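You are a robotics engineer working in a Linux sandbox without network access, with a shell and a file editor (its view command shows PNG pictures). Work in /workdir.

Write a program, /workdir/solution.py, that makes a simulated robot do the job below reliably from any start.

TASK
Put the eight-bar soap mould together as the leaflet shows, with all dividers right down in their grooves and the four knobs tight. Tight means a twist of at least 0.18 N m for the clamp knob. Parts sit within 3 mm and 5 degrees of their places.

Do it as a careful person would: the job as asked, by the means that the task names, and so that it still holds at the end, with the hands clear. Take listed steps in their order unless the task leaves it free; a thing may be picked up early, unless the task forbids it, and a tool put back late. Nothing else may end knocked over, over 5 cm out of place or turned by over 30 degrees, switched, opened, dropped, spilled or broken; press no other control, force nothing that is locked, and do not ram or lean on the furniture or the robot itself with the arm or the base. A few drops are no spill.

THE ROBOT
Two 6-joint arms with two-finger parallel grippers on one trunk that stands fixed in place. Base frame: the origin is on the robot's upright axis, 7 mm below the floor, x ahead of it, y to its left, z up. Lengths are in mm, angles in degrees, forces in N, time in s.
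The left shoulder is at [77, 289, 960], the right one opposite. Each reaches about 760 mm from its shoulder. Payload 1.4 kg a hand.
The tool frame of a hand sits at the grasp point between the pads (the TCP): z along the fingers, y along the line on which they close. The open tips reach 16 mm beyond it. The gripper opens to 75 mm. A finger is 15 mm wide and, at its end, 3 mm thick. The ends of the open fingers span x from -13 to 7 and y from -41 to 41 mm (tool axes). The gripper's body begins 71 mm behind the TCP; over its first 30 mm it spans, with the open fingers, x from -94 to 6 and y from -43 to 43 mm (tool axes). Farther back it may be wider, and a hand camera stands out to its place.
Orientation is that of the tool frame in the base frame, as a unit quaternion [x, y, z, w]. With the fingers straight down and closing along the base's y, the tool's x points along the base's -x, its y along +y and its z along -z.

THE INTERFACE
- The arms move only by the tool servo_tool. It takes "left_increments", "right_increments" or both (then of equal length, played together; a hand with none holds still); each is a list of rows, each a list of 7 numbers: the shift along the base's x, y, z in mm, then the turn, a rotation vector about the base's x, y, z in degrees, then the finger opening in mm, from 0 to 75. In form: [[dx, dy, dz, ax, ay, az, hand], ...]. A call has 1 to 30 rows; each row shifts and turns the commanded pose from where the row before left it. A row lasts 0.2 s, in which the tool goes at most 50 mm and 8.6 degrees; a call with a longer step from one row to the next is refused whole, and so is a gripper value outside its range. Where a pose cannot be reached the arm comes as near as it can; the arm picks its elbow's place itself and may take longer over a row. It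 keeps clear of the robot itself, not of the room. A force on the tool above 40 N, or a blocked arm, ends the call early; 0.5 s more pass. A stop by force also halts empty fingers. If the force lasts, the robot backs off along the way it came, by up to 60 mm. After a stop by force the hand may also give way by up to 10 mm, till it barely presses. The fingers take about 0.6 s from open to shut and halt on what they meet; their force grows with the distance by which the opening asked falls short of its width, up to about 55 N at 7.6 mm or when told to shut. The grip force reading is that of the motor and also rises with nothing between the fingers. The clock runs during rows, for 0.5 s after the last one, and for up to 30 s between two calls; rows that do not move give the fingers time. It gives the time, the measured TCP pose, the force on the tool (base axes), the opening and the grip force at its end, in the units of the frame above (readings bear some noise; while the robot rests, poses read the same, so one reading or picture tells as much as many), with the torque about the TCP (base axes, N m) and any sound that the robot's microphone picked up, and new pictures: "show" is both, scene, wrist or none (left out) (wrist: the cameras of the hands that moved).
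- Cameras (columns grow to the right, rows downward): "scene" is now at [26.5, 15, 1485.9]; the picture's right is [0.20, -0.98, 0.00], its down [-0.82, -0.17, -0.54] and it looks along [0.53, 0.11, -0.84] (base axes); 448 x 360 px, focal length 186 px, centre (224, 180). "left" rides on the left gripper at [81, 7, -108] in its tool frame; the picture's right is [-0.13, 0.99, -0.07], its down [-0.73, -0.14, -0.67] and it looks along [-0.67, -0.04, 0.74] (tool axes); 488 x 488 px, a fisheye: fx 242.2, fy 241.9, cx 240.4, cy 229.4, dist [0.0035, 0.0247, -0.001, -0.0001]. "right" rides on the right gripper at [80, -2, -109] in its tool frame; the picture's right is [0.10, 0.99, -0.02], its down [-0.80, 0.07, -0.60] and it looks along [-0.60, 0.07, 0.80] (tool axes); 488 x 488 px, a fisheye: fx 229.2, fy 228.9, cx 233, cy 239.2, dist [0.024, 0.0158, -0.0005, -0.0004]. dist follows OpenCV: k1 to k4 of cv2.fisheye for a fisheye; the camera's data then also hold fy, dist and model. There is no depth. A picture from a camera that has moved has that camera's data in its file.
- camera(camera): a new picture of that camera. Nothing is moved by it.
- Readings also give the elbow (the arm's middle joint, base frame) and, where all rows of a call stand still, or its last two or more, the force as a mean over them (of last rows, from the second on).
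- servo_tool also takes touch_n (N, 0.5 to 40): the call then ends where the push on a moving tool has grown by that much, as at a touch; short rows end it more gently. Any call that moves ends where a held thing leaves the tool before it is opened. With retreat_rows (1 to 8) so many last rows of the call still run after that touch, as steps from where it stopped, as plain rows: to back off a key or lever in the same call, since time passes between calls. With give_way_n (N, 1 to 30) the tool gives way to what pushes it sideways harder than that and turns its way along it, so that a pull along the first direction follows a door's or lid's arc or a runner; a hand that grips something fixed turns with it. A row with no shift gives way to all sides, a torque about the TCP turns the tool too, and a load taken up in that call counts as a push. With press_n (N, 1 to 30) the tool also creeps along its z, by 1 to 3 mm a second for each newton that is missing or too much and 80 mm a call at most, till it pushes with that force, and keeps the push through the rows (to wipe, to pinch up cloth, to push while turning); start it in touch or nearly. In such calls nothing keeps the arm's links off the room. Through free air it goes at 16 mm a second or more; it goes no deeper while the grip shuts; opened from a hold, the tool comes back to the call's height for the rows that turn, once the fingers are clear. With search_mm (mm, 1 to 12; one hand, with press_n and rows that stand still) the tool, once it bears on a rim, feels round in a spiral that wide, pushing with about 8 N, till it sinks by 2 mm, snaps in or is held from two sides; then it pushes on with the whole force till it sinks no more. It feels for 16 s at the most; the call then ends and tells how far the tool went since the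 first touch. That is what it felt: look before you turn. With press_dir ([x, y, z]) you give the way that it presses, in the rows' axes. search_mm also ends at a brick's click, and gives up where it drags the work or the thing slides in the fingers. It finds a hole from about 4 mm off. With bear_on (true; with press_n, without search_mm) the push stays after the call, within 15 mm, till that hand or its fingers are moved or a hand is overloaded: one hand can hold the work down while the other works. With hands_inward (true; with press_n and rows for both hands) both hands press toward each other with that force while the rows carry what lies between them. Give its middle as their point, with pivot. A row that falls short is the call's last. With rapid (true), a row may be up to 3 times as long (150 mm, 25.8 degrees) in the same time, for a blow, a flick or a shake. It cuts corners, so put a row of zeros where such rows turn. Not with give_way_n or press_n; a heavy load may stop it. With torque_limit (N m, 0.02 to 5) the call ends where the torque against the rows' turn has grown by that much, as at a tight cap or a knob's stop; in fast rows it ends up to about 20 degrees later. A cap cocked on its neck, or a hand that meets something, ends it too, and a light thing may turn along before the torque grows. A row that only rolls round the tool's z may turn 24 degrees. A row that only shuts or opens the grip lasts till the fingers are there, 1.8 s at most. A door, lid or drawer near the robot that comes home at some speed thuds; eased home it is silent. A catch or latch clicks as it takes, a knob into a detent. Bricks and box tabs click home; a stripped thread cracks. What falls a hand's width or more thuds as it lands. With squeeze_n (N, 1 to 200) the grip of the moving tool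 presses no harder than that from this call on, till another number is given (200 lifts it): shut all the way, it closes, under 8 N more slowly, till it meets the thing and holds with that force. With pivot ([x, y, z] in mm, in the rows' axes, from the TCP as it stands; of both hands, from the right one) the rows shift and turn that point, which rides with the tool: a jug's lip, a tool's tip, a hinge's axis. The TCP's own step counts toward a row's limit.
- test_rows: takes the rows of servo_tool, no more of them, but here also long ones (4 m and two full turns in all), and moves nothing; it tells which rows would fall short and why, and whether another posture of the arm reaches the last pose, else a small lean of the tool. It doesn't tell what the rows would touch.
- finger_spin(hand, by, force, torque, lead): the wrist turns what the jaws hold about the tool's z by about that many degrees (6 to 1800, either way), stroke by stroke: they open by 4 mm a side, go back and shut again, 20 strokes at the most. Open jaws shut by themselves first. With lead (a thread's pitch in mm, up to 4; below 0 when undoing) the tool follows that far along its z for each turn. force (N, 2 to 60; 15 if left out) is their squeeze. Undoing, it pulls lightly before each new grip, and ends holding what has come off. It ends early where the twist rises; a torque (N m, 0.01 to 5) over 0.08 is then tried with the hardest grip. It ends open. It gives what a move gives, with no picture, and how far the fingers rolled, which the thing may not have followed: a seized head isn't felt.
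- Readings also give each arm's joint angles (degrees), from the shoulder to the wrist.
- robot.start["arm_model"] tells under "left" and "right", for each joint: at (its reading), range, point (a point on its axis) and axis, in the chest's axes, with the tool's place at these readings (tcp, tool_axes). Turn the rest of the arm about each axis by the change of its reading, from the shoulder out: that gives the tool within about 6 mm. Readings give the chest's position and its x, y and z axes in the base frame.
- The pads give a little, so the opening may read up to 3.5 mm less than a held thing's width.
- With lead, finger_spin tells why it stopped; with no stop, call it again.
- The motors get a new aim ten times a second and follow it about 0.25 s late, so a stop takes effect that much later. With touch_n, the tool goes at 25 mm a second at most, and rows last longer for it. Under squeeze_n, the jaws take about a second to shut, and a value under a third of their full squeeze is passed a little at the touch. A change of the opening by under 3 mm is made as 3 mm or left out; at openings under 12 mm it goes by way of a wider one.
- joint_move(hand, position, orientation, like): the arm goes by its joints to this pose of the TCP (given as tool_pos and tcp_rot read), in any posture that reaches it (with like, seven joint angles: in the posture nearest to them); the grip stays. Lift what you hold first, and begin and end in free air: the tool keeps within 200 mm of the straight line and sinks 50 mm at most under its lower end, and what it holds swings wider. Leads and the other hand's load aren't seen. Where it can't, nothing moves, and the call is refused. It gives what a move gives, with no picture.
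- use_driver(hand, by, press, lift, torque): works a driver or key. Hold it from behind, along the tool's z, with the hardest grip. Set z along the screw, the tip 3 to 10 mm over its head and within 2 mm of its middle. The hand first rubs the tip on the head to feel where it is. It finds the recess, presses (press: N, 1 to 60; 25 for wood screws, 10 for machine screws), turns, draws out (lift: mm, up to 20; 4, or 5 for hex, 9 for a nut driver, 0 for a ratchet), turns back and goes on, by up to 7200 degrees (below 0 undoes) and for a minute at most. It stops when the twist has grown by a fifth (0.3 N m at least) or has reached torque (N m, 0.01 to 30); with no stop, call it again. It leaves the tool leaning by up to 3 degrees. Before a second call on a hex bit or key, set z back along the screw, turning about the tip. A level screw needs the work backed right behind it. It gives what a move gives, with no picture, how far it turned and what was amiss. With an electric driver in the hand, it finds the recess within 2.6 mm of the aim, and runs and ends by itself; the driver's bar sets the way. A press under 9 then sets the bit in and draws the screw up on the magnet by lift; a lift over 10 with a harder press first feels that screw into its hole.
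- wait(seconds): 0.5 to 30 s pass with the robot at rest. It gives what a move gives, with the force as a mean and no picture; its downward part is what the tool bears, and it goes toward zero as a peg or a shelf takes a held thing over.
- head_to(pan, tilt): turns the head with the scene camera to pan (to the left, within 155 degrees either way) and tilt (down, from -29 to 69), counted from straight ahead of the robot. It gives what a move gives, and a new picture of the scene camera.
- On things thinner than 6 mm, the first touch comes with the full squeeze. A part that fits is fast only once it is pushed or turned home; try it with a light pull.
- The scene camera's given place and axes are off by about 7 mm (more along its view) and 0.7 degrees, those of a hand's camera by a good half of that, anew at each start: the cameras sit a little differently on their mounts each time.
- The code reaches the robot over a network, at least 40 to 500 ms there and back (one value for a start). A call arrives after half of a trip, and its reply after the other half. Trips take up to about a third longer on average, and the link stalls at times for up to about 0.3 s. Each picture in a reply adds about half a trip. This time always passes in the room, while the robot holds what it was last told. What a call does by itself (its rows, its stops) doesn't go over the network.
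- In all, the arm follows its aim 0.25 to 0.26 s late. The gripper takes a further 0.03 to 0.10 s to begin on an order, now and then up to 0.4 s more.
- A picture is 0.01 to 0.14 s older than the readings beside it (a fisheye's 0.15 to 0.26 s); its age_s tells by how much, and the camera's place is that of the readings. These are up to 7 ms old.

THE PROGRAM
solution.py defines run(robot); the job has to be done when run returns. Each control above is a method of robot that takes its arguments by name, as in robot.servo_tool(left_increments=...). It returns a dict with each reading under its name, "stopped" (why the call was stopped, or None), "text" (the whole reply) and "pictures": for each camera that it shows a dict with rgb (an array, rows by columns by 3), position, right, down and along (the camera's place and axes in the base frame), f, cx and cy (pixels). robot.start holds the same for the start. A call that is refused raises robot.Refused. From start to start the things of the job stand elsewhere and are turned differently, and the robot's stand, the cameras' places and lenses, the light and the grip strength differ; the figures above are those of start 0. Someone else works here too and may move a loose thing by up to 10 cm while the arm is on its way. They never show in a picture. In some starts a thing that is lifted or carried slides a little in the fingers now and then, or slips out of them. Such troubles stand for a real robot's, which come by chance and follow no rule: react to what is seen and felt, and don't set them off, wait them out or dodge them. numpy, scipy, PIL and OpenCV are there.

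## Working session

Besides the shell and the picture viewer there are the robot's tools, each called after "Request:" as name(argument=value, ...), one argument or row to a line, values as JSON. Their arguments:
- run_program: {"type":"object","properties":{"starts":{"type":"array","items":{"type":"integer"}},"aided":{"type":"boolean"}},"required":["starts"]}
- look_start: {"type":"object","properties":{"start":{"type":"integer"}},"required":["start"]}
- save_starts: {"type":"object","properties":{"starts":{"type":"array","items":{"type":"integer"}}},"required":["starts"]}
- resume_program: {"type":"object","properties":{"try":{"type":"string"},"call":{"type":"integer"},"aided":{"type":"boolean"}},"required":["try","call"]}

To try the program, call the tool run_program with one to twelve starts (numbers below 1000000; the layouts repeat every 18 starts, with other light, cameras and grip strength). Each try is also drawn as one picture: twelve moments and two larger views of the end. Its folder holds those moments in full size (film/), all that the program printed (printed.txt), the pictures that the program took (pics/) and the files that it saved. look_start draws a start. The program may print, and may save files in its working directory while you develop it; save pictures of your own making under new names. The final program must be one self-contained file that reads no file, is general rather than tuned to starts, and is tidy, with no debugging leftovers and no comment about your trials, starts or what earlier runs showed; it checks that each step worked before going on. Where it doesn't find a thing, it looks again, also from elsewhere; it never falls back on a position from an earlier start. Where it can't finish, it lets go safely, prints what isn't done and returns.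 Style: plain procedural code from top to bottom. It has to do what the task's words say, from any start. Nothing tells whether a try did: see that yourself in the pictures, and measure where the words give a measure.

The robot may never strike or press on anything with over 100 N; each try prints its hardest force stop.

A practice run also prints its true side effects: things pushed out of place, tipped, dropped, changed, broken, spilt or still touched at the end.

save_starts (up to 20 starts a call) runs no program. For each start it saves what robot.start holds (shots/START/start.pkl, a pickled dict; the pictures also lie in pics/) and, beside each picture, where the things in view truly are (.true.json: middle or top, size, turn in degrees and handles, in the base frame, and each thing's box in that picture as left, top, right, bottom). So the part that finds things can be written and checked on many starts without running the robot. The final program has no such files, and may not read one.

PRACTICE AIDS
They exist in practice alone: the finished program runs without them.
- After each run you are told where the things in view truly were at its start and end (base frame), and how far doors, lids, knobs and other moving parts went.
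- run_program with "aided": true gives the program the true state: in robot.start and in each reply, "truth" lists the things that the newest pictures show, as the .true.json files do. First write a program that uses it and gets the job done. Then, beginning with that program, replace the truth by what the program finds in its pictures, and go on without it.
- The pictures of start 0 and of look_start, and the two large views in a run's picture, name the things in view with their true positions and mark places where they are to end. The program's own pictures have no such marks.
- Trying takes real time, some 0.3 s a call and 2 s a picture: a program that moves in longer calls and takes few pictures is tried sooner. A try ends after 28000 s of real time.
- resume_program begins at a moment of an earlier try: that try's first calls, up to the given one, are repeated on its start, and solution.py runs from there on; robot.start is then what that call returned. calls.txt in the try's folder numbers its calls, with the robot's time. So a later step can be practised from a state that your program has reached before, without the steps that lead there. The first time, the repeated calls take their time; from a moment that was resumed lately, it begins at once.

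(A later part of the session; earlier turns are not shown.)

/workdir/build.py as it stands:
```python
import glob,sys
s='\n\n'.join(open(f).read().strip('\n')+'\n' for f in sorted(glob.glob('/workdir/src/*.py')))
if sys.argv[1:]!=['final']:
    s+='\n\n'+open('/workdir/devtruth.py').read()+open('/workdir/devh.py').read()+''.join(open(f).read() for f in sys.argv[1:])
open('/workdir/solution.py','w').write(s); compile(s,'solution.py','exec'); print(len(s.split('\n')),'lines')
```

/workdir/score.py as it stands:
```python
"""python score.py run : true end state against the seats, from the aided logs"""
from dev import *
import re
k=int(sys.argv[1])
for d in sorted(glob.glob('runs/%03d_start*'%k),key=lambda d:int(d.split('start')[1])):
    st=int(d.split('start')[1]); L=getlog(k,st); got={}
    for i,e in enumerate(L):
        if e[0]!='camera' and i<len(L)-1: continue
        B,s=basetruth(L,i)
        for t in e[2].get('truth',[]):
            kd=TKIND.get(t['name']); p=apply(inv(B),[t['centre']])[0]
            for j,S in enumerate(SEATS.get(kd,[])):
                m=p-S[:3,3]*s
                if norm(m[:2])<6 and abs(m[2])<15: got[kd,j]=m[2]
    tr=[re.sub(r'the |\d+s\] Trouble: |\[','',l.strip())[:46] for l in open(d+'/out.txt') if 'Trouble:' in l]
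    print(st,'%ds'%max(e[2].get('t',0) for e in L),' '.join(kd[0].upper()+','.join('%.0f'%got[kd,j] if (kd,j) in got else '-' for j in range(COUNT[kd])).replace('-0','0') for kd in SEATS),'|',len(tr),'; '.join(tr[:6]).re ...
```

```bash
cd /workdir && sed -i "s|    st=int(d.split('start')\[1\]); L=getlog|    if not os.path.exists(d+'/log.pkl'): continue\n    st=int(d.split('start')[1]); L=getlog|; s|^import re|import re,os|" score.py && python score.py 15; ls runs/015_start11; tail -5 runs/015_start11/printed.txt; tail -3 runs/015_start11/calls.txt | cut -c1-300; cat devh.py
```

```text
0 2501s S0,0 E0,0 L0 C0,1,0 B0,0 K0,0,0,0 | 11 616 fingers did not close on knob; 619 arm does not reach that far; 622 arm does not reach that far; 625 arm does not reach that far; 628 arm does not reach that far; 631 arm does not reach that far
5 2500s S0,0 E0,0 L1 C1,1,2 B1,1 K1,1,1,1 | 3 388 arm was stopped on its way; 412 X 3 is not in its seat; 426 X gone
7 2136s S0,0 E0,0 L0 C1,1,0 B1,1 K1,1,1,1 | 0 
8 2173s S1,1 E1,1 L0 C0,0,0 B1,1 K1,1,1,1 | 1 479 knob did not go in
10 1710s S0,0 E0,0 L1 C2,1,1 B1,1 K1,1,1,1 | 0 
12 2501s S1,1 E1,1 L0 C0,1,0 B1,1 K1,5,1,- | 5 280 X gone; 572 knob did not go in; 610 knob did not go in; 620 there is no way to get a knob to its seat; 894 knob does not come tight
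13 2501s S1,1 E1,1 L1 C2,2,2 B1,1 K-,-,-,1 | 4 491 knob does not come tight; 653 knob does not come tight; 806 knob does not come tight; 958 knob does not come tight
14 2501s S0,0 E0,0 L1 C1,1,1 B0,0 K1,1,1,8 | 8 108 arm does not reach that far; 141 arm does not reach that far; 830 knob does not come tight; 1065 knob 3 is not in its seat; 1125 knob 3 does not sit in fingers as it shou; 1136 there is no way to get a knob to its seat
15 2500s S0,0 E0,0 L1 C1,1,1 B1,1 K1,1,1,1 | 2 217 end board 1 is not in its seat; 404 bar 1 does not sit in fingers as it should
16 2501s S1,1 E1,1 L1 C1,1,2 B0,0 K-,14,1,1 | 4 119 side 2 slipped out of fingers; 852 knob did not go in; 882 knob 3 slipped out of fingers; 958 knob 3 is not in its seat
17 1684s S1,1 E1,1 L0 C-,1,1 B-,- K-,-,-,- | 17 151 fingers did not close on end board 1; 231 end board 2 slipped out of fingers; 252 fingers did not get round end board 2; 426 X 1 slipped out of fingers; 493 X gone; 514 fingers did not get round X 2
calls.txt
film
film.png
pics
printed.txt
solution.py
712 1553.0 s servo_tool
713 1555.0 s servo_tool
714 1560.7 s servo_tool
# development harness, appended to the program by build.py
import pickle, time, sys, copy, traceback, zlib
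np.set_printoptions(precision=1, suppress=True, linewidth=200)
LOG=[]; OUT=[]; TRUE=[]
_print=print
def print(*a):
    OUT.append('[%d %.0fs] '%(NCALL[0],ROBOT['reply']['t'] if 'reply' in ROBOT else 0)+' '.join(str(x) for x in a))
NCALL=[0]; TMAX=[2500]
def snapshot():
    return zlib.compress(pickle.dumps(dict(MEAN=MEAN,COV=COV,BODY=BODY,ARM=ARM,WHITE=WHITE,LAST_SEEN=LAST_SEEN,ROBOT={k:v for k,v in ROBOT.items() if k not in('robot','reply','views')})),1)
def restore(b):
    s=pickle.loads(zlib.decompress(b)); MEAN[:]=s['MEAN']; COV[:]=s['COV']; BODY.clear(); BODY.update(s['BODY']); ROBOT.update(s['ROBOT']); WHITE.update(s.get('WHITE',{})); LAST_SEEN.update(s.get('LAST_SEEN',{}))
    for h in HANDS: ARM[h].clear(); ARM[h].update(s['ARM'][h])
class Spy:
    def __init__(s,r): s.r=r; s.start=r.start; s.Refused=r.Refused; LOG.append(('start',{},r.start,None))
    def __getattr__(s,n):
        def f(**k):
            sn=snapshot() if n in('camera','head_to') else None
            r=getattr(s.r,n)(**k); NCALL[0]+=1
            if 'torque_limit' in k or (k.get('rapid') and k.get('left_increments',k.get('right_increments'))[0][6]==0):
                h='left' if 'left_increments' in k else 'right'; print('  stroke',len(k[h+'_increments']),r[h+'_wrist_torque'],r[h+'_force'],r[h+'_grip_width'],'STOP' if r.get('stopped') else '')
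            if 'torque grew' in r['text'] and 'heard' not in r['text']: pass
            elif r.get('stopped') or 'out of reach' in r['text'] or 'heard' in r['text'] or 'would meet' in r['text'] or n=='finger_spin': print('!!',n,[l for l in r['text'].split('\n') if not l.startswith(('left','right','chest','head','t:','force stops'))])
            LOG.append((n,k,r,sn))
            if r.get('t',0)>TMAX[0]: raise KeyboardInterrupt
            if n=='camera' and 'truth' in r: TRUE[:]=r['truth']
            return r
        return f
def traced(f):
    def g(*a,**k):
        print(f.__name__,*[x if isinstance(x,str) else '%.1f'%x for x in a if isinstance(x,(str,float,int))]); return f(*a,**k)
    return g
for _n in ('take','rest','seat_part','let_go','hand_over','tighten','draw_base','press_on','search_for','search_at','survey','inspect_load','put_away','recheck_dividers','learn_arm','recover','find_base_again','check_seated','feel_down','shut_on'):
    if _n in globals(): globals()[_n]=traced(globals()[_n])
_study=study
def study(view,*a,**k):
    r=_study(view,*a,**k); h=view['camera']; n=load_of(h) if h in HANDS else None
    print('  look',h[0],' '.join('%s%s:%.2f/%d'%(m[:2],m[-1],*b) for m,b in view['backing'].items() if b[1]>60 or m==n),('held %s w%.1f'%(gap(np.eye(4),inv(place(n))@tool(h)@spin(1,np.pi)@spin(2,0 if (inv(place(n))@tool(h))[1,1]>0 else np.pi))/[1,1,1,DEG,DEG,DEG],ARM[h]['width']) if n else ''))
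    return r
_misfit=misfit
def misfit(name,seat):
    r=_misfit(name,seat); s='  misfit %s %s %s'%(name,*r)
    if not OUT[-1].endswith(s) and r[0].max()<30: print(s)
    return r
_next=next_step
def next_step(name,*a):
    s=_next(name,*a); g=s.get('grip'); print('  plan',name,s['do'],s['hand'],'%.1f'%s['cost'],s.get('then',{}).get('do',''),'' if g is None else (g[:3,3],int(np.arccos(np.clip(-g[2,2],-1,1))/DEG))); return s
_recover=recover
def recover(t):
    if not isinstance(t,Trouble): print(''.join(traceback.format_exception(t)))
    return _recover(t)
_enrol=enrol
def enrol(views,name,kind,T):
    r=_enrol(views,name,kind,T); print('  enrol',name,'%.2f'%r,place(name)[:3,3],int(heading(place(name))/DEG),int(np.arccos(np.clip(place(name)[2,2],-1,1))/DEG)); return r
def from_truth(T):
    for t in T:
        k,P=tpose(t)
        if k=='leaflet': P=P@spin(2,-np.pi/2 if abs(P[0,0])>.7 else 0); P=P@spin(2,np.pi if P[0,1]<0 else 0); P=P@spin(0,-LEAFLET_LEAN)
        if any(b['kind']==k and norm(b.get('first',place(n))[:3,3]-P[:3,3])<8 for n,b in BODY.items()): continue
        free=[n for n in NAMES[k] if n not in BODY]
        if free:
            add_thing(free[0],k,P,[.5,.5,.7,.03,.03,.4] if k=='base' else [.6,.6,1,.3,.2,.4]); BODY[free[0]]['first']=P
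_run=globals().get('run')
def run(robot):
    t0=time.time()
    try: (globals().get('devrun') or _run)(Spy(robot))
    except BaseException: print(traceback.format_exc())
    finally:
        print('real %.0f cpu %.0f'%(time.time()-t0,time.process_time()))
        open('out.txt','w').write('\n'.join(OUT)+'\n'); pickle.dump(LOG,open('log.pkl','wb')); _print('\n'.join([l[:70] for l in OUT if 'Not done' in l][:1]+[l[-100:] for l in OUT if 'Traceback' in l][:1]+OUT[-1:]))
```

```bash
cd /workdir && cat src/h_skills.py src/i_job.py
```

```text
# ---------------------------------------------------------------- taking and putting

BASE_MOVED = "the base is not where it was"
TIGHT = 0.32  # N m, as read with the wrist's friction in it


def hover(hand, T, height):
    """Travel to a pose that far over T, or as high over it as the arm gets."""
    q, room = reach(hand, np.array([raised(T, h) for h in np.linspace(height, 0, 10)]))
    if room.max() < 0:
        raise Trouble("the arm does not reach that far")
    travel(hand, q[np.argmax(room >= min(room.max(), 3 * DEG))])


def look_at_part(hand, name, doubt):
    """Look at a loose part that may be off by doubt."""
    kind = BODY[name]["kind"]
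    loosen(name, np.multiply(doubt, [0.6, 1, 0.1, 0.5, 1, 5] if kind == "knob" else 1))
    if tilt(kind, place(name)) > 8 * DEG:
        loosen(name, np.multiply(doubt, [0, 0, 1, 4, 10 if kind == "knob" else 1, 0]))
    view = look(hand)
    if not shows(view, name):
        raise Trouble(f"the {kind} is not where it was")
    return view


def look_at_base(hand, view=None):
    """Make sure of the base's place, in a new view or in the one just taken."""
    view = view or look(hand)
    if not shows(view, "base"):
        loosen("base", [6, 6, 0.3, 0.03, 0.03, 2])
        doubt_arm(hand, 6)
        if not shows(study(view), "base"):
            raise Trouble(BASE_MOVED)
    return view


def look_at_load(hand, slip=1.0, wider=()):
    """Look at the held part, which may have slid in the fingers by about slip mm and degrees, or by a wider doubt."""
    name = load_of(hand)
    loosen(name, slip * np.array([1, 0.1, 0.3 if BODY[name]["kind"] == "knob" else 1, 0.1, 1, 0.1]), tool(hand))
    view = look(hand)
    for doubt in wider:
        share, cov = view["backing"].get(name, [0])[0], COV.copy()
        if share < 0.6:
            loosen(name, [doubt, 0.3, doubt, 0.5, doubt, 0.5], tool(hand))
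            if not match(view, [name], name, max(share + 0.1, enough(name) + 0.08)):
                COV[:] = cov
    return view


def inspect_load(hand):
    """Look at a held board from the side, with the other hand's camera. Tells whether it was made out."""
    name, other, seen = load_of(hand), OTHER[hand], False
    for attempt in range(3 * (BODY[name]["kind"] != "knob")):
        T = place(name)
        across = tool(hand)[:3, 1] * np.sign(tool(hand)[:3, 1] @ (ARM[other]["root"] - T[:3, 3]))
        toward = unit((ARM[other]["root"] - T[:3, 3]) * [1, 1, 0])
        loosen(name, [5, 0.3, 3, 0.5, 3 + 8 * attempt, 0.5], tool(hand))
        with contextlib.suppress(Trouble):
            seen = shows(look_from(other, T[:3, 3], 110 * across + 120 * toward + (130 + 40 * attempt) * UP), name)
        if seen:
            break
    park(other)
    return seen


def check_load(hand):
    """See how a part that has just been taken sits in the fingers."""
    name = load_of(hand)
    if not shows(look_at_load(hand, 1.5, (4, 12)), name) and not inspect_load(hand):
        put_away(hand)
        raise Trouble(f"the {name} does not sit in the fingers as it should")


def shut_on(hand, name):
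    """Close the fingers on a part; it then lies square between them."""
    grip = inv(place(name)) @ tool(hand)
    width = float(grip_width(BODY[name]["kind"], grip))
    close_gently(hand, width)
    if not max(width - 4.5, 1.0) < ARM[hand]["width"] < width + 2.5:
        raise Trouble(f"the fingers did not close on the {name}")
    ARM[hand]["held width"] = ARM[hand]["width"]
    attach(name, hand)
    skew = np.abs(grip[1:3, 1]).min() / DEG
    loosen(name, [1, 4, 0.7 + skew / 5, 4 + skew, 1.5, 4], tool(hand))
    square_up(hand, name)


def square_up(hand, name):
    """Learn that a held part lies flat against the pads."""
    T = inv(tool(hand)) @ place(name)
    turn = spin(2, np.arctan2(-T[1, 0], T[1, 1]) if BODY[name]["kind"] == "knob" else 0)
    T = T @ turn
    axis = np.argmax(np.abs(T[1, :3]))
    square = nudge(T, np.r_[0, -T[1, 3], 0, np.cross(T[:3, axis] * np.sign(T[1, axis]), (0, 1, 0))])
    doubt = np.array([np.inf] * 3 + [0.7] * 3)
    doubt[axis], doubt[3 + axis] = 0.7, np.inf
    set_place(name, place(name) @ turn, hand)
    assume(name, tool(hand) @ square, hand, doubt)
    set_place(name, place(name) @ inv(turn), hand)


def take(name, hand, grip):
    """Pick a part up."""
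    kind = BODY[name]["kind"]
    BODY[name]["suspect"] = True
    park(OTHER[hand])
    ARM[hand]["opening"] = 75.0
    hover(hand, place(name) @ grip, 75)
    check_way_round(look_at_part(hand, name, [5, 3, 2, 1.5, 0.5, 1.5]), name)
    T, width = place(name) @ grip, float(grip_width(kind, grip))
    slacks = np.array([8.0, 6, 5, 4, 3, 2])
    room = finger_room(np.tile(shift(z=5) @ T, (6, 1, 1)), width + 2 * slacks, solids([name]))
    ARM[hand]["opening"] = width + 2 * slacks[np.argmax(np.minimum(room, slacks))]
    corners = apply(place(name), lattice((-1, 1), (-1, 1), (-1, 1)) * half_size(name)) - T[:3, 3]
    above = min((corners @ (raised(T, 1) - T)[:3, 3]).max() + 28, 45)
    glide(hand, raised(T, above))
    look_at_part(hand, name, [1, 1, 0.3, 0.3, 0.1, 0.5])
    T = place(name) @ grip
    trim(hand, raised(T, above - 2), 1.5)
    glide(hand, T, 5)
    if trim(hand, T, 1.2, tries=1) > 5:
        raise Trouble(f"the fingers did not get round the {name}")
    if np.ptp(corners[:, 2]) < 8:
        q = np.repeat(postures(hand, [shift(z=-1) @ T]), 6, 0)
        tremble(hand, q, np.linspace(1.5, 0.5, 6), bend_for(hand, q, -2 * UP))
    elif tool(hand)[2, 3] - T[2, 3] > 0.2 * np.ptp(corners[:, 2]):
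        ease_to(hand, shift(z=-1) @ T)
    shut_on(hand, name)
    on_mould = np.all(np.abs(apply(inv(place("base")), [T[:3, 3]])[0, :2]) < half_size("base")[:2])
    if not on_mould:
        ARM[hand]["free spot"] = T[:2, 3]
    lift(hand, 80 if on_mould else 60, 8)
    check_load(hand)
    BODY[name]["suspect"] = False


def check_way_round(view, name):
    kind = BODY[name]["kind"]
    T, margin = right_way_round([view], kind, place(name), list(layout([name, *FURNISHINGS]).values()))
    if margin > 1.2 and T[:3, 2] @ place(name)[:3, 2] < 0:
        set_place(name, T, BODY[name]["parent"])
        raise Trouble(f"the {kind} is the other way round")


def tool_for(hand, name, T):
    """The tool pose that brings a held part to T."""
    return T @ inv(place(name)) @ tool(hand)


def let_go(hand, name, parent):
    relax(hand)
    attach(name, parent)
    set_fingers(hand, max(ARM[hand]["width"] + 10, 13))
    loosen(name, [1.5, 1.5, 2, 2, 1, 1])
    jostle()
    lift(hand, 55)
    set_fingers(hand, 75)


def rest(hand, name, spot):
    """Stand a part down on the mould for a new grip."""
    on_base = inv(place("base")) @ spot
    hover(hand, tool_for(hand, name, spot), 95)
    look_at_base(hand, look_at_load(hand, 2, (5, 12)))
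    glide(hand, tool_for(hand, name, shift(z=10) @ place("base") @ on_base))
    glide(hand, tool_for(hand, name, shift(z=-2.5) @ place("base") @ on_base), 3, free=False)
    let_go(hand, name, None)
    look(hand)


def put_away(hand):
    """Lay the load down where this hand last took something."""
    name, tray = load_of(hand), FURNISHINGS[HANDS.index(hand)]
    x, y = ARM[hand].get("free spot", place(tray)[:2, 3])
    attitude = levelled(BODY[name]["kind"], place(name))
    attitude[:3, 3] = 0, 0, np.abs(attitude[2, :3]) @ half_size(name)
    moves = lattice((0, -40, 40), (0, -40, 40), range(-180, 180, 15))
    spots = np.array([pose((x + dx, y + dy, levels()[1] + 1), (0, 0, turn * DEG)) @ attitude for dx, dy, turn in moves])
    middles, radii = thing_balls(name)
    room = clearance(apply(shift(z=8) @ spots, middles), radii, solids([name]), 8.0)
    cost = access(hand, name, spots, (inv(place(name)) @ tool(hand))[None], 50)[:, 0] - room + norm(moves) / 40
    T = tool_for(hand, name, spots[cost.argmin()]) if cost.min() < np.inf else hand_pose((x, y, bench() + 50))
    park(OTHER[hand])
    hover(hand, T, 70)
    glide(hand, T, 6, free=False)
    let_go(hand, name, None)
    lose(name)


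def hand_over(hand, name, spot, grip):
    """Pass a part to the other hand."""
    taker = OTHER[hand]
    travel(hand, postures(hand, [tool_for(hand, name, spot)])[0])
    look_at_load(hand, 2, (5, 12))
    ARM[taker]["opening"] = 75.0
    travel(taker, postures(taker, [place(name) @ grip @ shift(z=-45)])[0])
    look(taker)
    ARM[taker]["opening"] = min(float(grip_width(BODY[name]["kind"], grip)) + 18, 75)
    glide(taker, place(name) @ grip, 6)
    trim(taker, place(name) @ grip, 1.5, tries=2)
    if norm(gap(tool(taker), place(name) @ grip)[:3]) > 8:
        raise Trouble("the hands did not meet")
    shut_on(taker, name)
    set_fingers(hand, ARM[hand]["width"] + 18)
    glide(hand, tool(hand) @ shift(z=-45), 8)
    park(hand)
    check_load(taker)


def stud_grip(hand, tip, move):
    """The best tool pose for holding a stud while the base makes that move, and its cost."""
    out = tip - ARM[hand]["root"]
    angles = lattice(np.arange(-40, 41, 20) * DEG, np.arange(0, 41, 8) * DEG, [0])
    poses = np.array([hand_pose(tip - 14 * UP, np.arctan2(out[1], out[0]) / 2 + yaw, lean) for yaw, lean, _ in angles])
    cost = strain(hand, poses, 50) + strain(hand, move @ poses, 50) + np.sum(angles ** 2, 1)
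    cost[ball_gap(*arm_balls(hand, reach(hand, poses)[0], 30), *arm_balls(OTHER[hand])) < 25] = np.inf
    return poses[cost.argmin()], cost.min()


def draw_base(goal):
    """Slide the base to goal by its two nearest studs, one in each hand."""
    move = goal @ inv(place("base"))
    tips = apply(place("base"), STUDS * scale())
    near = sorted(np.argsort(tips[:, 0])[:2], key=lambda i: -tips[i, 1])
    holds, leads = {}, {}
    for hand in HANDS:
        park(hand)
    for hand, i in zip(HANDS, near):
        T, cost = stud_grip(hand, tips[i], move)
        if np.isfinite(cost):
            on_base = inv(place("base")) @ T
            ARM[hand]["opening"] = 30.0
            hover(hand, T, 50)
            look_at_base(hand)
            glide(hand, place("base") @ on_base, 8)
            trim(hand, place("base") @ on_base, 2.0, tries=1)
            set_fingers(hand, 0)
            set_fingers(hand, 0)
            if ARM[hand]["width"] < 2:
                raise Trouble("the fingers did not close on a stud")
            holds[hand] = inv(place("base")) @ tool(hand)
            leads[hand] = bend_for(hand, joints(hand), 2.5 * unit(gap(T, move @ T)[:3]))
    start = place("base")
    step = gap(start, move @ start)
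    for share in eased((norm(step[:3]) + 150 * norm(step[3:])) / 9):
        for hand, hold in holds.items():
            q = postures(hand, [nudge(start, step * share) @ hold])[0]
            follow(hand, [(joints(hand) + q) / 2, q], leads[hand])
            leads[hand] = np.clip(leads[hand] + 0.6 * (q - joints(hand)), -10 * DEG, 10 * DEG)
    for hand, hold in holds.items():
        relax(hand)
        set_fingers(hand, 30)
    set_place("base", move @ start, None)
    loosen("base", [10, 10, 0.3, 0.03, 0.03, 4])
    for hand in holds:
        lift(hand, 50)
        park(hand)
    find_base_again()


# ---------------------------------------------------------------- seating parts

def line_up(hand, name, goal, within):
    """Bring a held part to goal(), by the pictures."""
    ends = half_size(name) * [(-1, 0, -1), (1, 0, -1)]
    for attempt in range(5):
        ease_to(hand, tool_for(hand, name, goal()))
        if attempt in (0, 3):
            look_at_base(hand, look_at_load(hand, 0.4))
        if norm((apply(place(name), ends) - apply(goal(), ends)) * [1, 1, 0.2]).max() < within + 0.3 * attempt:
            break


def feel_down(hand, name, T, top, bottom, size, force=0.0, rows=29):
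    """Lower a held part from top to bottom mm over T, trembling and circling by up to size mm, and see where it is."""
    k = np.arange(1, rows + 1)
    swell = size * np.minimum(k / (0.7 * rows), 1) * np.minimum((rows - k) / 3, 1)
    phase = k * 0.55 + RNG.uniform(0, 2 * np.pi)
    twist = np.sin(k * 0.95) * 0.6 / max(half_size(name)[0], 80)
    steps = np.c_[0.7 * np.sin(phase), np.cos(phase), 0 * k, 0 * k, 0 * k, twist] * swell[:, None]
    grip = inv(place(name)) @ tool(hand)
    path = postures(hand, [shift(z=z) @ T @ pose(step[:3], step[3:]) @ grip
                           for z, step in zip(np.linspace(top, bottom, rows), steps)])
    push = bend_for(hand, path, -force * UP) * np.interp(k, (0, rows / 2, rows - 2, rows), (0, 1, 1, 0))[:, None]
    tremble(hand, path, 1.3 * np.minimum((rows + 1 - k) / 4, 1), push)
    jostle()
    doubt_arm(hand, 2)
    look_at_load(hand, 1 + force / 10)


def misfit(name, seat):
    """How far each end of a part is from its seat on the base: sideways, and upward."""
    goals, T = seat_pose(seat) @ twins(BODY[name]["kind"]), place(name)
    likeness = np.einsum("nij,ij->n", goals[:, :3, :3], T[:3, :3])
    ends = half_size(name) * [(-1, 0, 0), (1, 0, 0)] * (BODY[name]["kind"] != "knob")
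    miss = apply(T, ends) - apply(goals[likeness.argmax()], ends)
    return norm(miss[:, :2]) + 100 * (likeness.max() < 2.9), miss[:, 2]


def has_entered(name, seat):
    """Whether a part is on its studs or in its grooves with both ends."""
    aside, heights = misfit(name, seat)
    depths = ENTRY[BODY[name]["kind"]] * scale() - heights
    return aside.max() < 4.5 and depths.min() > 3 and depths.mean() > 4


def seat_part(hand, name, spot):
    """Put a held part onto its studs or into its grooves, and push it home."""
    kind = BODY[name]["kind"]
    on_base, entry = inv(place("base")) @ spot, ENTRY[kind] * scale()
    seat = BODY[name]["seat"] = min(SEATS[kind], key=lambda other: norm((seat_pose(other) - spot)[:3, 3]))

    def over(height):
        return shift(z=height) @ place("base") @ on_base

    def found_its_way():
        for top, size, force in ((3, 2.0, 0), (-5, 3.5, 2), (-6, 1.5, 6)):
            if force < 5 or misfit(name, seat)[1].max() < entry - 1:
                feel_down(hand, name, over(entry), top, -9, size, force)
            if has_entered(name, seat):
                return True
        return False

    park(OTHER[hand])
    hover(hand, tool_for(hand, name, over(entry + 12)), 35)
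    jostle()
    look_at_base(hand, look_at_load(hand, 2, (5, 12)))
    for attempt in range(4):
        glide(hand, tool_for(hand, name, over(entry + 8)), 8)
        if attempt == 2:
            inspect_load(hand)
        elif attempt:
            look_at_load(hand, 3, (6,))
        line_up(hand, name, lambda: over(entry + 6), 1.3)
        if found_its_way():
            break
    else:
        BODY[name]["failures"] = BODY[name].get("failures", 0) + 1
        raise Trouble(f"the {kind} did not go in")
    if kind != "knob":
        feel_down(hand, name, over(0), entry - 8, -3, 0.5, 8 if "divider" in kind else 3, rows=int(9 + entry / 4))
        for force in (8, 14, 20):
            heights = misfit(name, seat)[1]
            if heights.mean() < 2.0 or np.ptp(heights) > 8:
                break
            feel_down(hand, name, over(0), heights.mean(), -1, 0.7, force, rows=14)
    let_go(hand, name, "base")


def measure_seated(hand, name, closely):
    """Look at a part on the base; gives the height of each end over its seat."""
    seat = BODY[name]["seat"]
    for attempt in range(int(closely), 4):
        if attempt > 1:
            set_place(name, seat_pose(seat), "base")
        if attempt:
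            hand = nearer_hand(place(name)[:3, 3] + (0, 80 * SIGN[hand], 0))
            park(OTHER[hand])
            loosen(name, [1, 0.7, 2 * attempt ** 2, 1, attempt, 20 if "knob" in name else 0.4])
        view = look_from(hand, place(name)[:3, 3], RNG.normal(size=3) * 30 + (-90, 0, 190)) if attempt else None
        if shows(look_at_base(hand, view), name) and has_entered(name, seat):
            return misfit(name, seat)[1]
    lose(name)
    raise Trouble(f"the {name} is not in its seat")


def press_on(name, end, force):
    """Press a seated part down with shut fingers, toward its end -1 or 1 or in between."""
    T = place(name)
    spot = T[:3, 3] + T[:3, 0] * end * 0.66 * half_size(name)[0] + half_size(name)[2] * UP
    angles = lattice(np.arange(0, 360, 15) * DEG, np.arange(0, 41, 8) * DEG, [0])
    poses = np.array([hand_pose(spot, heading(T) + yaw, lean) @ shift(-min(1 + 20 * lean, 4), 0, -16) for yaw, lean, _ in angles])
    cost = np.array([strain(hand, poses, 45) for hand in HANDS]) + 4 * angles[:, 1] ** 2 + np.cos(angles[:, 0]) ** 2
    cost[:, finger_room(shift(z=4) @ poses, np.zeros(len(poses)), solids([name])) < 2] = np.inf
    if np.isinf(cost.min()):
        raise Trouble(f"no hand can press the {name} down")
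    i, j = np.unravel_index(cost.argmin(), cost.shape)
    hand, on_part = HANDS[i], inv(T) @ poses[j]
    park(OTHER[hand])
    ARM[hand]["opening"] = 0.0
    hover(hand, poses[j], 35)
    look_at_base(hand)
    T = place(name) @ on_part
    glide(hand, shift(z=7) @ T, 8)
    trim(hand, shift(z=5) @ T, 1.3)
    path = postures(hand, [shift(z=z) @ T for z in np.linspace(3, -3, 16)])
    tremble(hand, path, np.linspace(1.3, 0.6, 16), bend_for(hand, path, -force * UP) * np.linspace(-0.4, 1.2, 16).clip(0, 1)[:, None])
    relax(hand)
    lift(hand, 50)
    set_fingers(hand, 75)
    loosen(name, [0.7, 0.5, 2 + 0.5 * misfit(name, BODY[name]["seat"])[1].max(), 0.5, 2, 0.3])
    jostle()
    return hand


def check_seated(name):
    """See that a part is right down in its seat, and press it there if it is not."""
    hand = min(HANDS, key=lambda other: norm((tool(other) - place(name))[:3, 3]))
    slack = 1.2 if "divider" in name else 2.0
    heights = measure_seated(hand, name, norm((tool(hand) - place(name))[:3, 3]) > 220)
    if slack < heights.max() < 2.5:
        heights = measure_seated(hand, name, True)
    for force in (12, 18, 24, 30, 30):
        if heights.max() < slack:
            break
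        hand = press_on(name, np.clip((heights[1] - heights[0]) / 2, -1, 1), force)
        before, heights = heights, measure_seated(hand, name, False)
        if before.sum() - heights.sum() < 1:
            slack = min(slack + 0.7, 3)
    if heights.max() > 3:
        raise Trouble(f"the {name} does not go down")
    if "divider" not in name:
        level = shift(z=-heights.mean()) @ levelled(BODY[name]["kind"], place(name))
        assume(name, level, "base", [np.inf, np.inf, 0.2, np.inf, 0.1, np.inf])


# ---------------------------------------------------------------- the knobs

def best_stroke(name, seat):
    """The hand and lean with which a knob can be turned farthest in one grip, and the headings from and to."""
    yaws, leans = np.arange(-300, 301, 6) * DEG, np.arange(0, 41, 5) * DEG
    best = (0.0,)
    for lean in leans:
        poses = np.array([knob_grip(seat, 3, yaw, lean) for yaw in yaws])
        clear = finger_room(shift(z=4) @ poses, np.full(len(yaws), 44.0), solids([name])) > 3
        for hand in HANDS:
            runs = ndimage.label(clear & (reach(hand, poses)[1] > 5 * DEG))[0]
            for run in ndimage.find_objects(runs):
                span = yaws[run]
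                best = max(best, (np.ptp(span) * (1 - 0.6 * lean), hand, lean, span[-1], span[0]))
    if best[0] < 20 * DEG:
        raise Trouble("no hand can turn the knob")
    return best[1:]


def knob_grip(seat, height, yaw, lean):
    """The tool pose for gripping a knob that is height mm over its seat."""
    tips = 16 * np.cos(lean) + 6 * np.sin(lean)
    return hand_pose(seat_pose(seat)[:3, 3] + (height - 4.5 * scale() + tips) * UP, yaw, lean) @ shift(2 + 6 * np.sin(lean))


def tighten(name):
    """Screw a knob down, stroke by stroke, till it holds against the twist that makes it tight."""
    seat, wide = BODY[name]["seat"], 32 * scale() + 12
    hand, lean, first, last = best_stroke(name, seat)
    middle = (first + last) / 2

    def yaw():
        T = tool(hand)
        return middle + (np.arctan2(-T[0, 1], T[1, 1]) - middle + np.pi) % (2 * np.pi) - np.pi

    def turn(start, end, speed, **options):
        yaws = start + (end - start) * eased(abs(end - start) / (speed * DEG))
        return follow(hand, postures(hand, [knob_grip(seat, height, a, lean) for a in yaws]), rapid=True, **options)

    def grip_at(angle, check):
        set_fingers(hand, wide)
        turn(yaw(), angle, 20)
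        if check:
            loosen(name, [0.5, 0.5, 1.5, 1, 1, 20])
            jostle()
            look_at_base(hand)
        trim(hand, knob_grip(seat, height, angle, lean), 2.5, tries=1)
        set_fingers(hand, 0, squeeze_n=20)
        if ARM[hand]["width"] > 32 * scale():
            set_fingers(hand, 0)
        if not 24 * scale() < ARM[hand]["width"] < 33 * scale():
            raise Trouble("the fingers did not close on the knob")

    def holds_twist():
        if yaw() - last < 0.25 * (first - last):
            grip_at(middle + 0.2 * (first - last), True)
        steps = np.arange(yaw(), last, -10 * DEG)[:7]
        for count, (start, end) in enumerate(zip(steps, steps[1:])):
            turn(start, end, 6)
            twist = ROBOT["reply"][f"{hand}_wrist_torque"][2]
            if twist >= TIGHT or (count and twist < 0.12):
                return twist >= TIGHT
        return False

    park(OTHER[hand])
    ARM[hand]["opening"] = 75.0
    hover(hand, knob_grip(seat, 5, middle, lean), 35)
    loosen(name, [0.5, 0.5, 2, 1, 1, 20])
    height = np.clip(measure_seated(hand, name, False).mean() - 1, 0, 5)
    park(OTHER[hand])
    ARM[hand]["opening"] = wide
    hover(hand, knob_grip(seat, height, middle, lean), 30)
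    glide(hand, knob_grip(seat, height, middle, lean), 8)
    for stroke in range(int(12 * 2 * np.pi / (first - last))):
        grip_at(first, stroke % 4 == 0)
        free = turn(yaw(), last, 16, torque_limit=0.22)
        height = max(height - (first - yaw()) / (2 * np.pi), 0)
        if not free and holds_twist():
            break
    else:
        raise Trouble("the knob does not come tight")
    relax(hand)
    set_fingers(hand, wide, squeeze_n=200)
    lift(hand, 45)
    set_fingers(hand, 75)
    set_place(name, seat_pose(seat), "base")
    loosen(name, [0.5, 0.5, 2.5, 1, 1, 20])
    jostle(2.0)
    if measure_seated(hand, name, False).mean() > 3:
        raise Trouble("the knob is not down on the bar")
# ---------------------------------------------------------------- the job

def finished(kind):
    return sum(BODY[name].get("home", False) for name in seated(kind))


def take_stock(kind):
    """Count the loose parts that lie in a seat as seated, and those that could not be taken as lost."""
    for name in loose(kind):
        seats = [seat for seat in free_seats(kind) if has_entered(name, seat)]
        if seats:
            BODY[name]["seat"] = seats[0]
            attach(name, "base")
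        elif BODY[name].get("suspect"):
            lose(name)


def advance(kind, whim):
    """Do the next step toward getting one more part of a kind home."""
    take_stock(kind)
    for name in seated(kind):
        if not BODY[name].get("home"):
            tighten(name) if kind == "knob" else check_seated(name)
            BODY[name]["home"] = True
            return
    held = [name for name in map(load_of, HANDS) if name]
    if not held and missing(kind):
        return search_for(kind)
    steps = {name: next_step(name, free_seats(kind), whim, False) for name in held or loose(kind)}
    if min(step["cost"] for step in steps.values()) > 6:
        steps = {name: next_step(name, free_seats(kind), whim, True) for name in steps}
    name = min(steps, key=lambda key: steps[key]["cost"])
    step = steps[name]
    if np.isinf(step["cost"]) or BODY[name].get("failures", 0) >= 2 or BODY[name]["kind"] != kind:
        put_away(step["hand"]) if held else lose(name)
        raise Trouble(f"there is no way to get a {kind} to its seat")
    if step["do"] == "take":
        take(name, step["hand"], step["grip"])
    elif step["do"] == "rest":
        rest(step["hand"], name, step["spot"])
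    elif step["do"] == "pass":
        hand_over(step["hand"], name, step["spot"], step["grip"])
    else:
        seat_part(step["hand"], name, step["spot"])


def recover(trouble):
    """Get both hands clear after a trouble. A part that is in its seat stays there."""
    for hand in HANDS:
        name = load_of(hand)
        if name:
            order("wait", seconds=0.6)
            if not still_holds(hand):
                lose(name)
            elif "seat" in BODY[name] and has_entered(name, BODY[name]["seat"]):
                let_go(hand, name, "base")
    for hand in sorted(HANDS, key=lambda hand: bool(load_of(hand))):
        back_off(hand)
    if str(trouble) == BASE_MOVED:
        find_base_again()


def persist(step, done, patience):
    """Repeat step(number of troubles so far) till done(), recovering from each trouble. Tells whether it got there."""
    troubles, pending = 0, None
    for _ in range(12 * patience):
        try:
            if pending:
                trouble, pending = pending, None
                recover(trouble)
            elif done() or troubles > patience:
                break
            else:
                step(troubles)
        except (Trouble, ROBOT["robot"].Refused, ValueError) as trouble:
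            print("Trouble:", trouble)
            troubles, pending = troubles + 1, trouble if troubles <= patience else None
    return done()


def complete(kind, count):
    """Get that many parts of a kind home."""
    if not persist(lambda troubles: advance(kind, min(troubles, 3)), lambda: finished(kind) >= count, 12):
        raise Trouble(f"a {kind} could not be put in")


def recheck_dividers(limit):
    """Work on the knobs shakes the dividers up: see again to those that seem more than limit mm high."""
    for kind in ("cross divider", "long divider"):
        for name in seated(kind):
            BODY[name]["home"] = misfit(name, BODY[name]["seat"])[1].mean() < limit
        complete(kind, COUNT[kind])


def assemble():
    if not persist(lambda _: survey(), lambda: len(LAST_SEEN) == len(SEATS), 3):
        raise Trouble("the kit was not found")
    persist(lambda _: draw_base(better_stand()), lambda: better_stand() is None, 1)
    for kind in SEATS:
        for count in range(COUNT[kind]):
            if kind == "knob":
                recheck_dividers(1.0)
            complete(kind, count + 1)
    recheck_dividers(-np.inf)


def run(robot):
    wake(robot)
    try:
        assemble()
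    except Trouble as trouble:
        print("Giving up:", trouble)
    for hand in sorted(HANDS, key=lambda hand: bool(load_of(hand))):
        for action in [put_away] * bool(load_of(hand)) + [back_off, park]:
            with contextlib.suppress(Trouble, robot.Refused):
                action(hand)
    for kind in SEATS:
        if finished(kind) < COUNT[kind]:
            print(f"Not done: {COUNT[kind] - finished(kind)} x {kind}")
```

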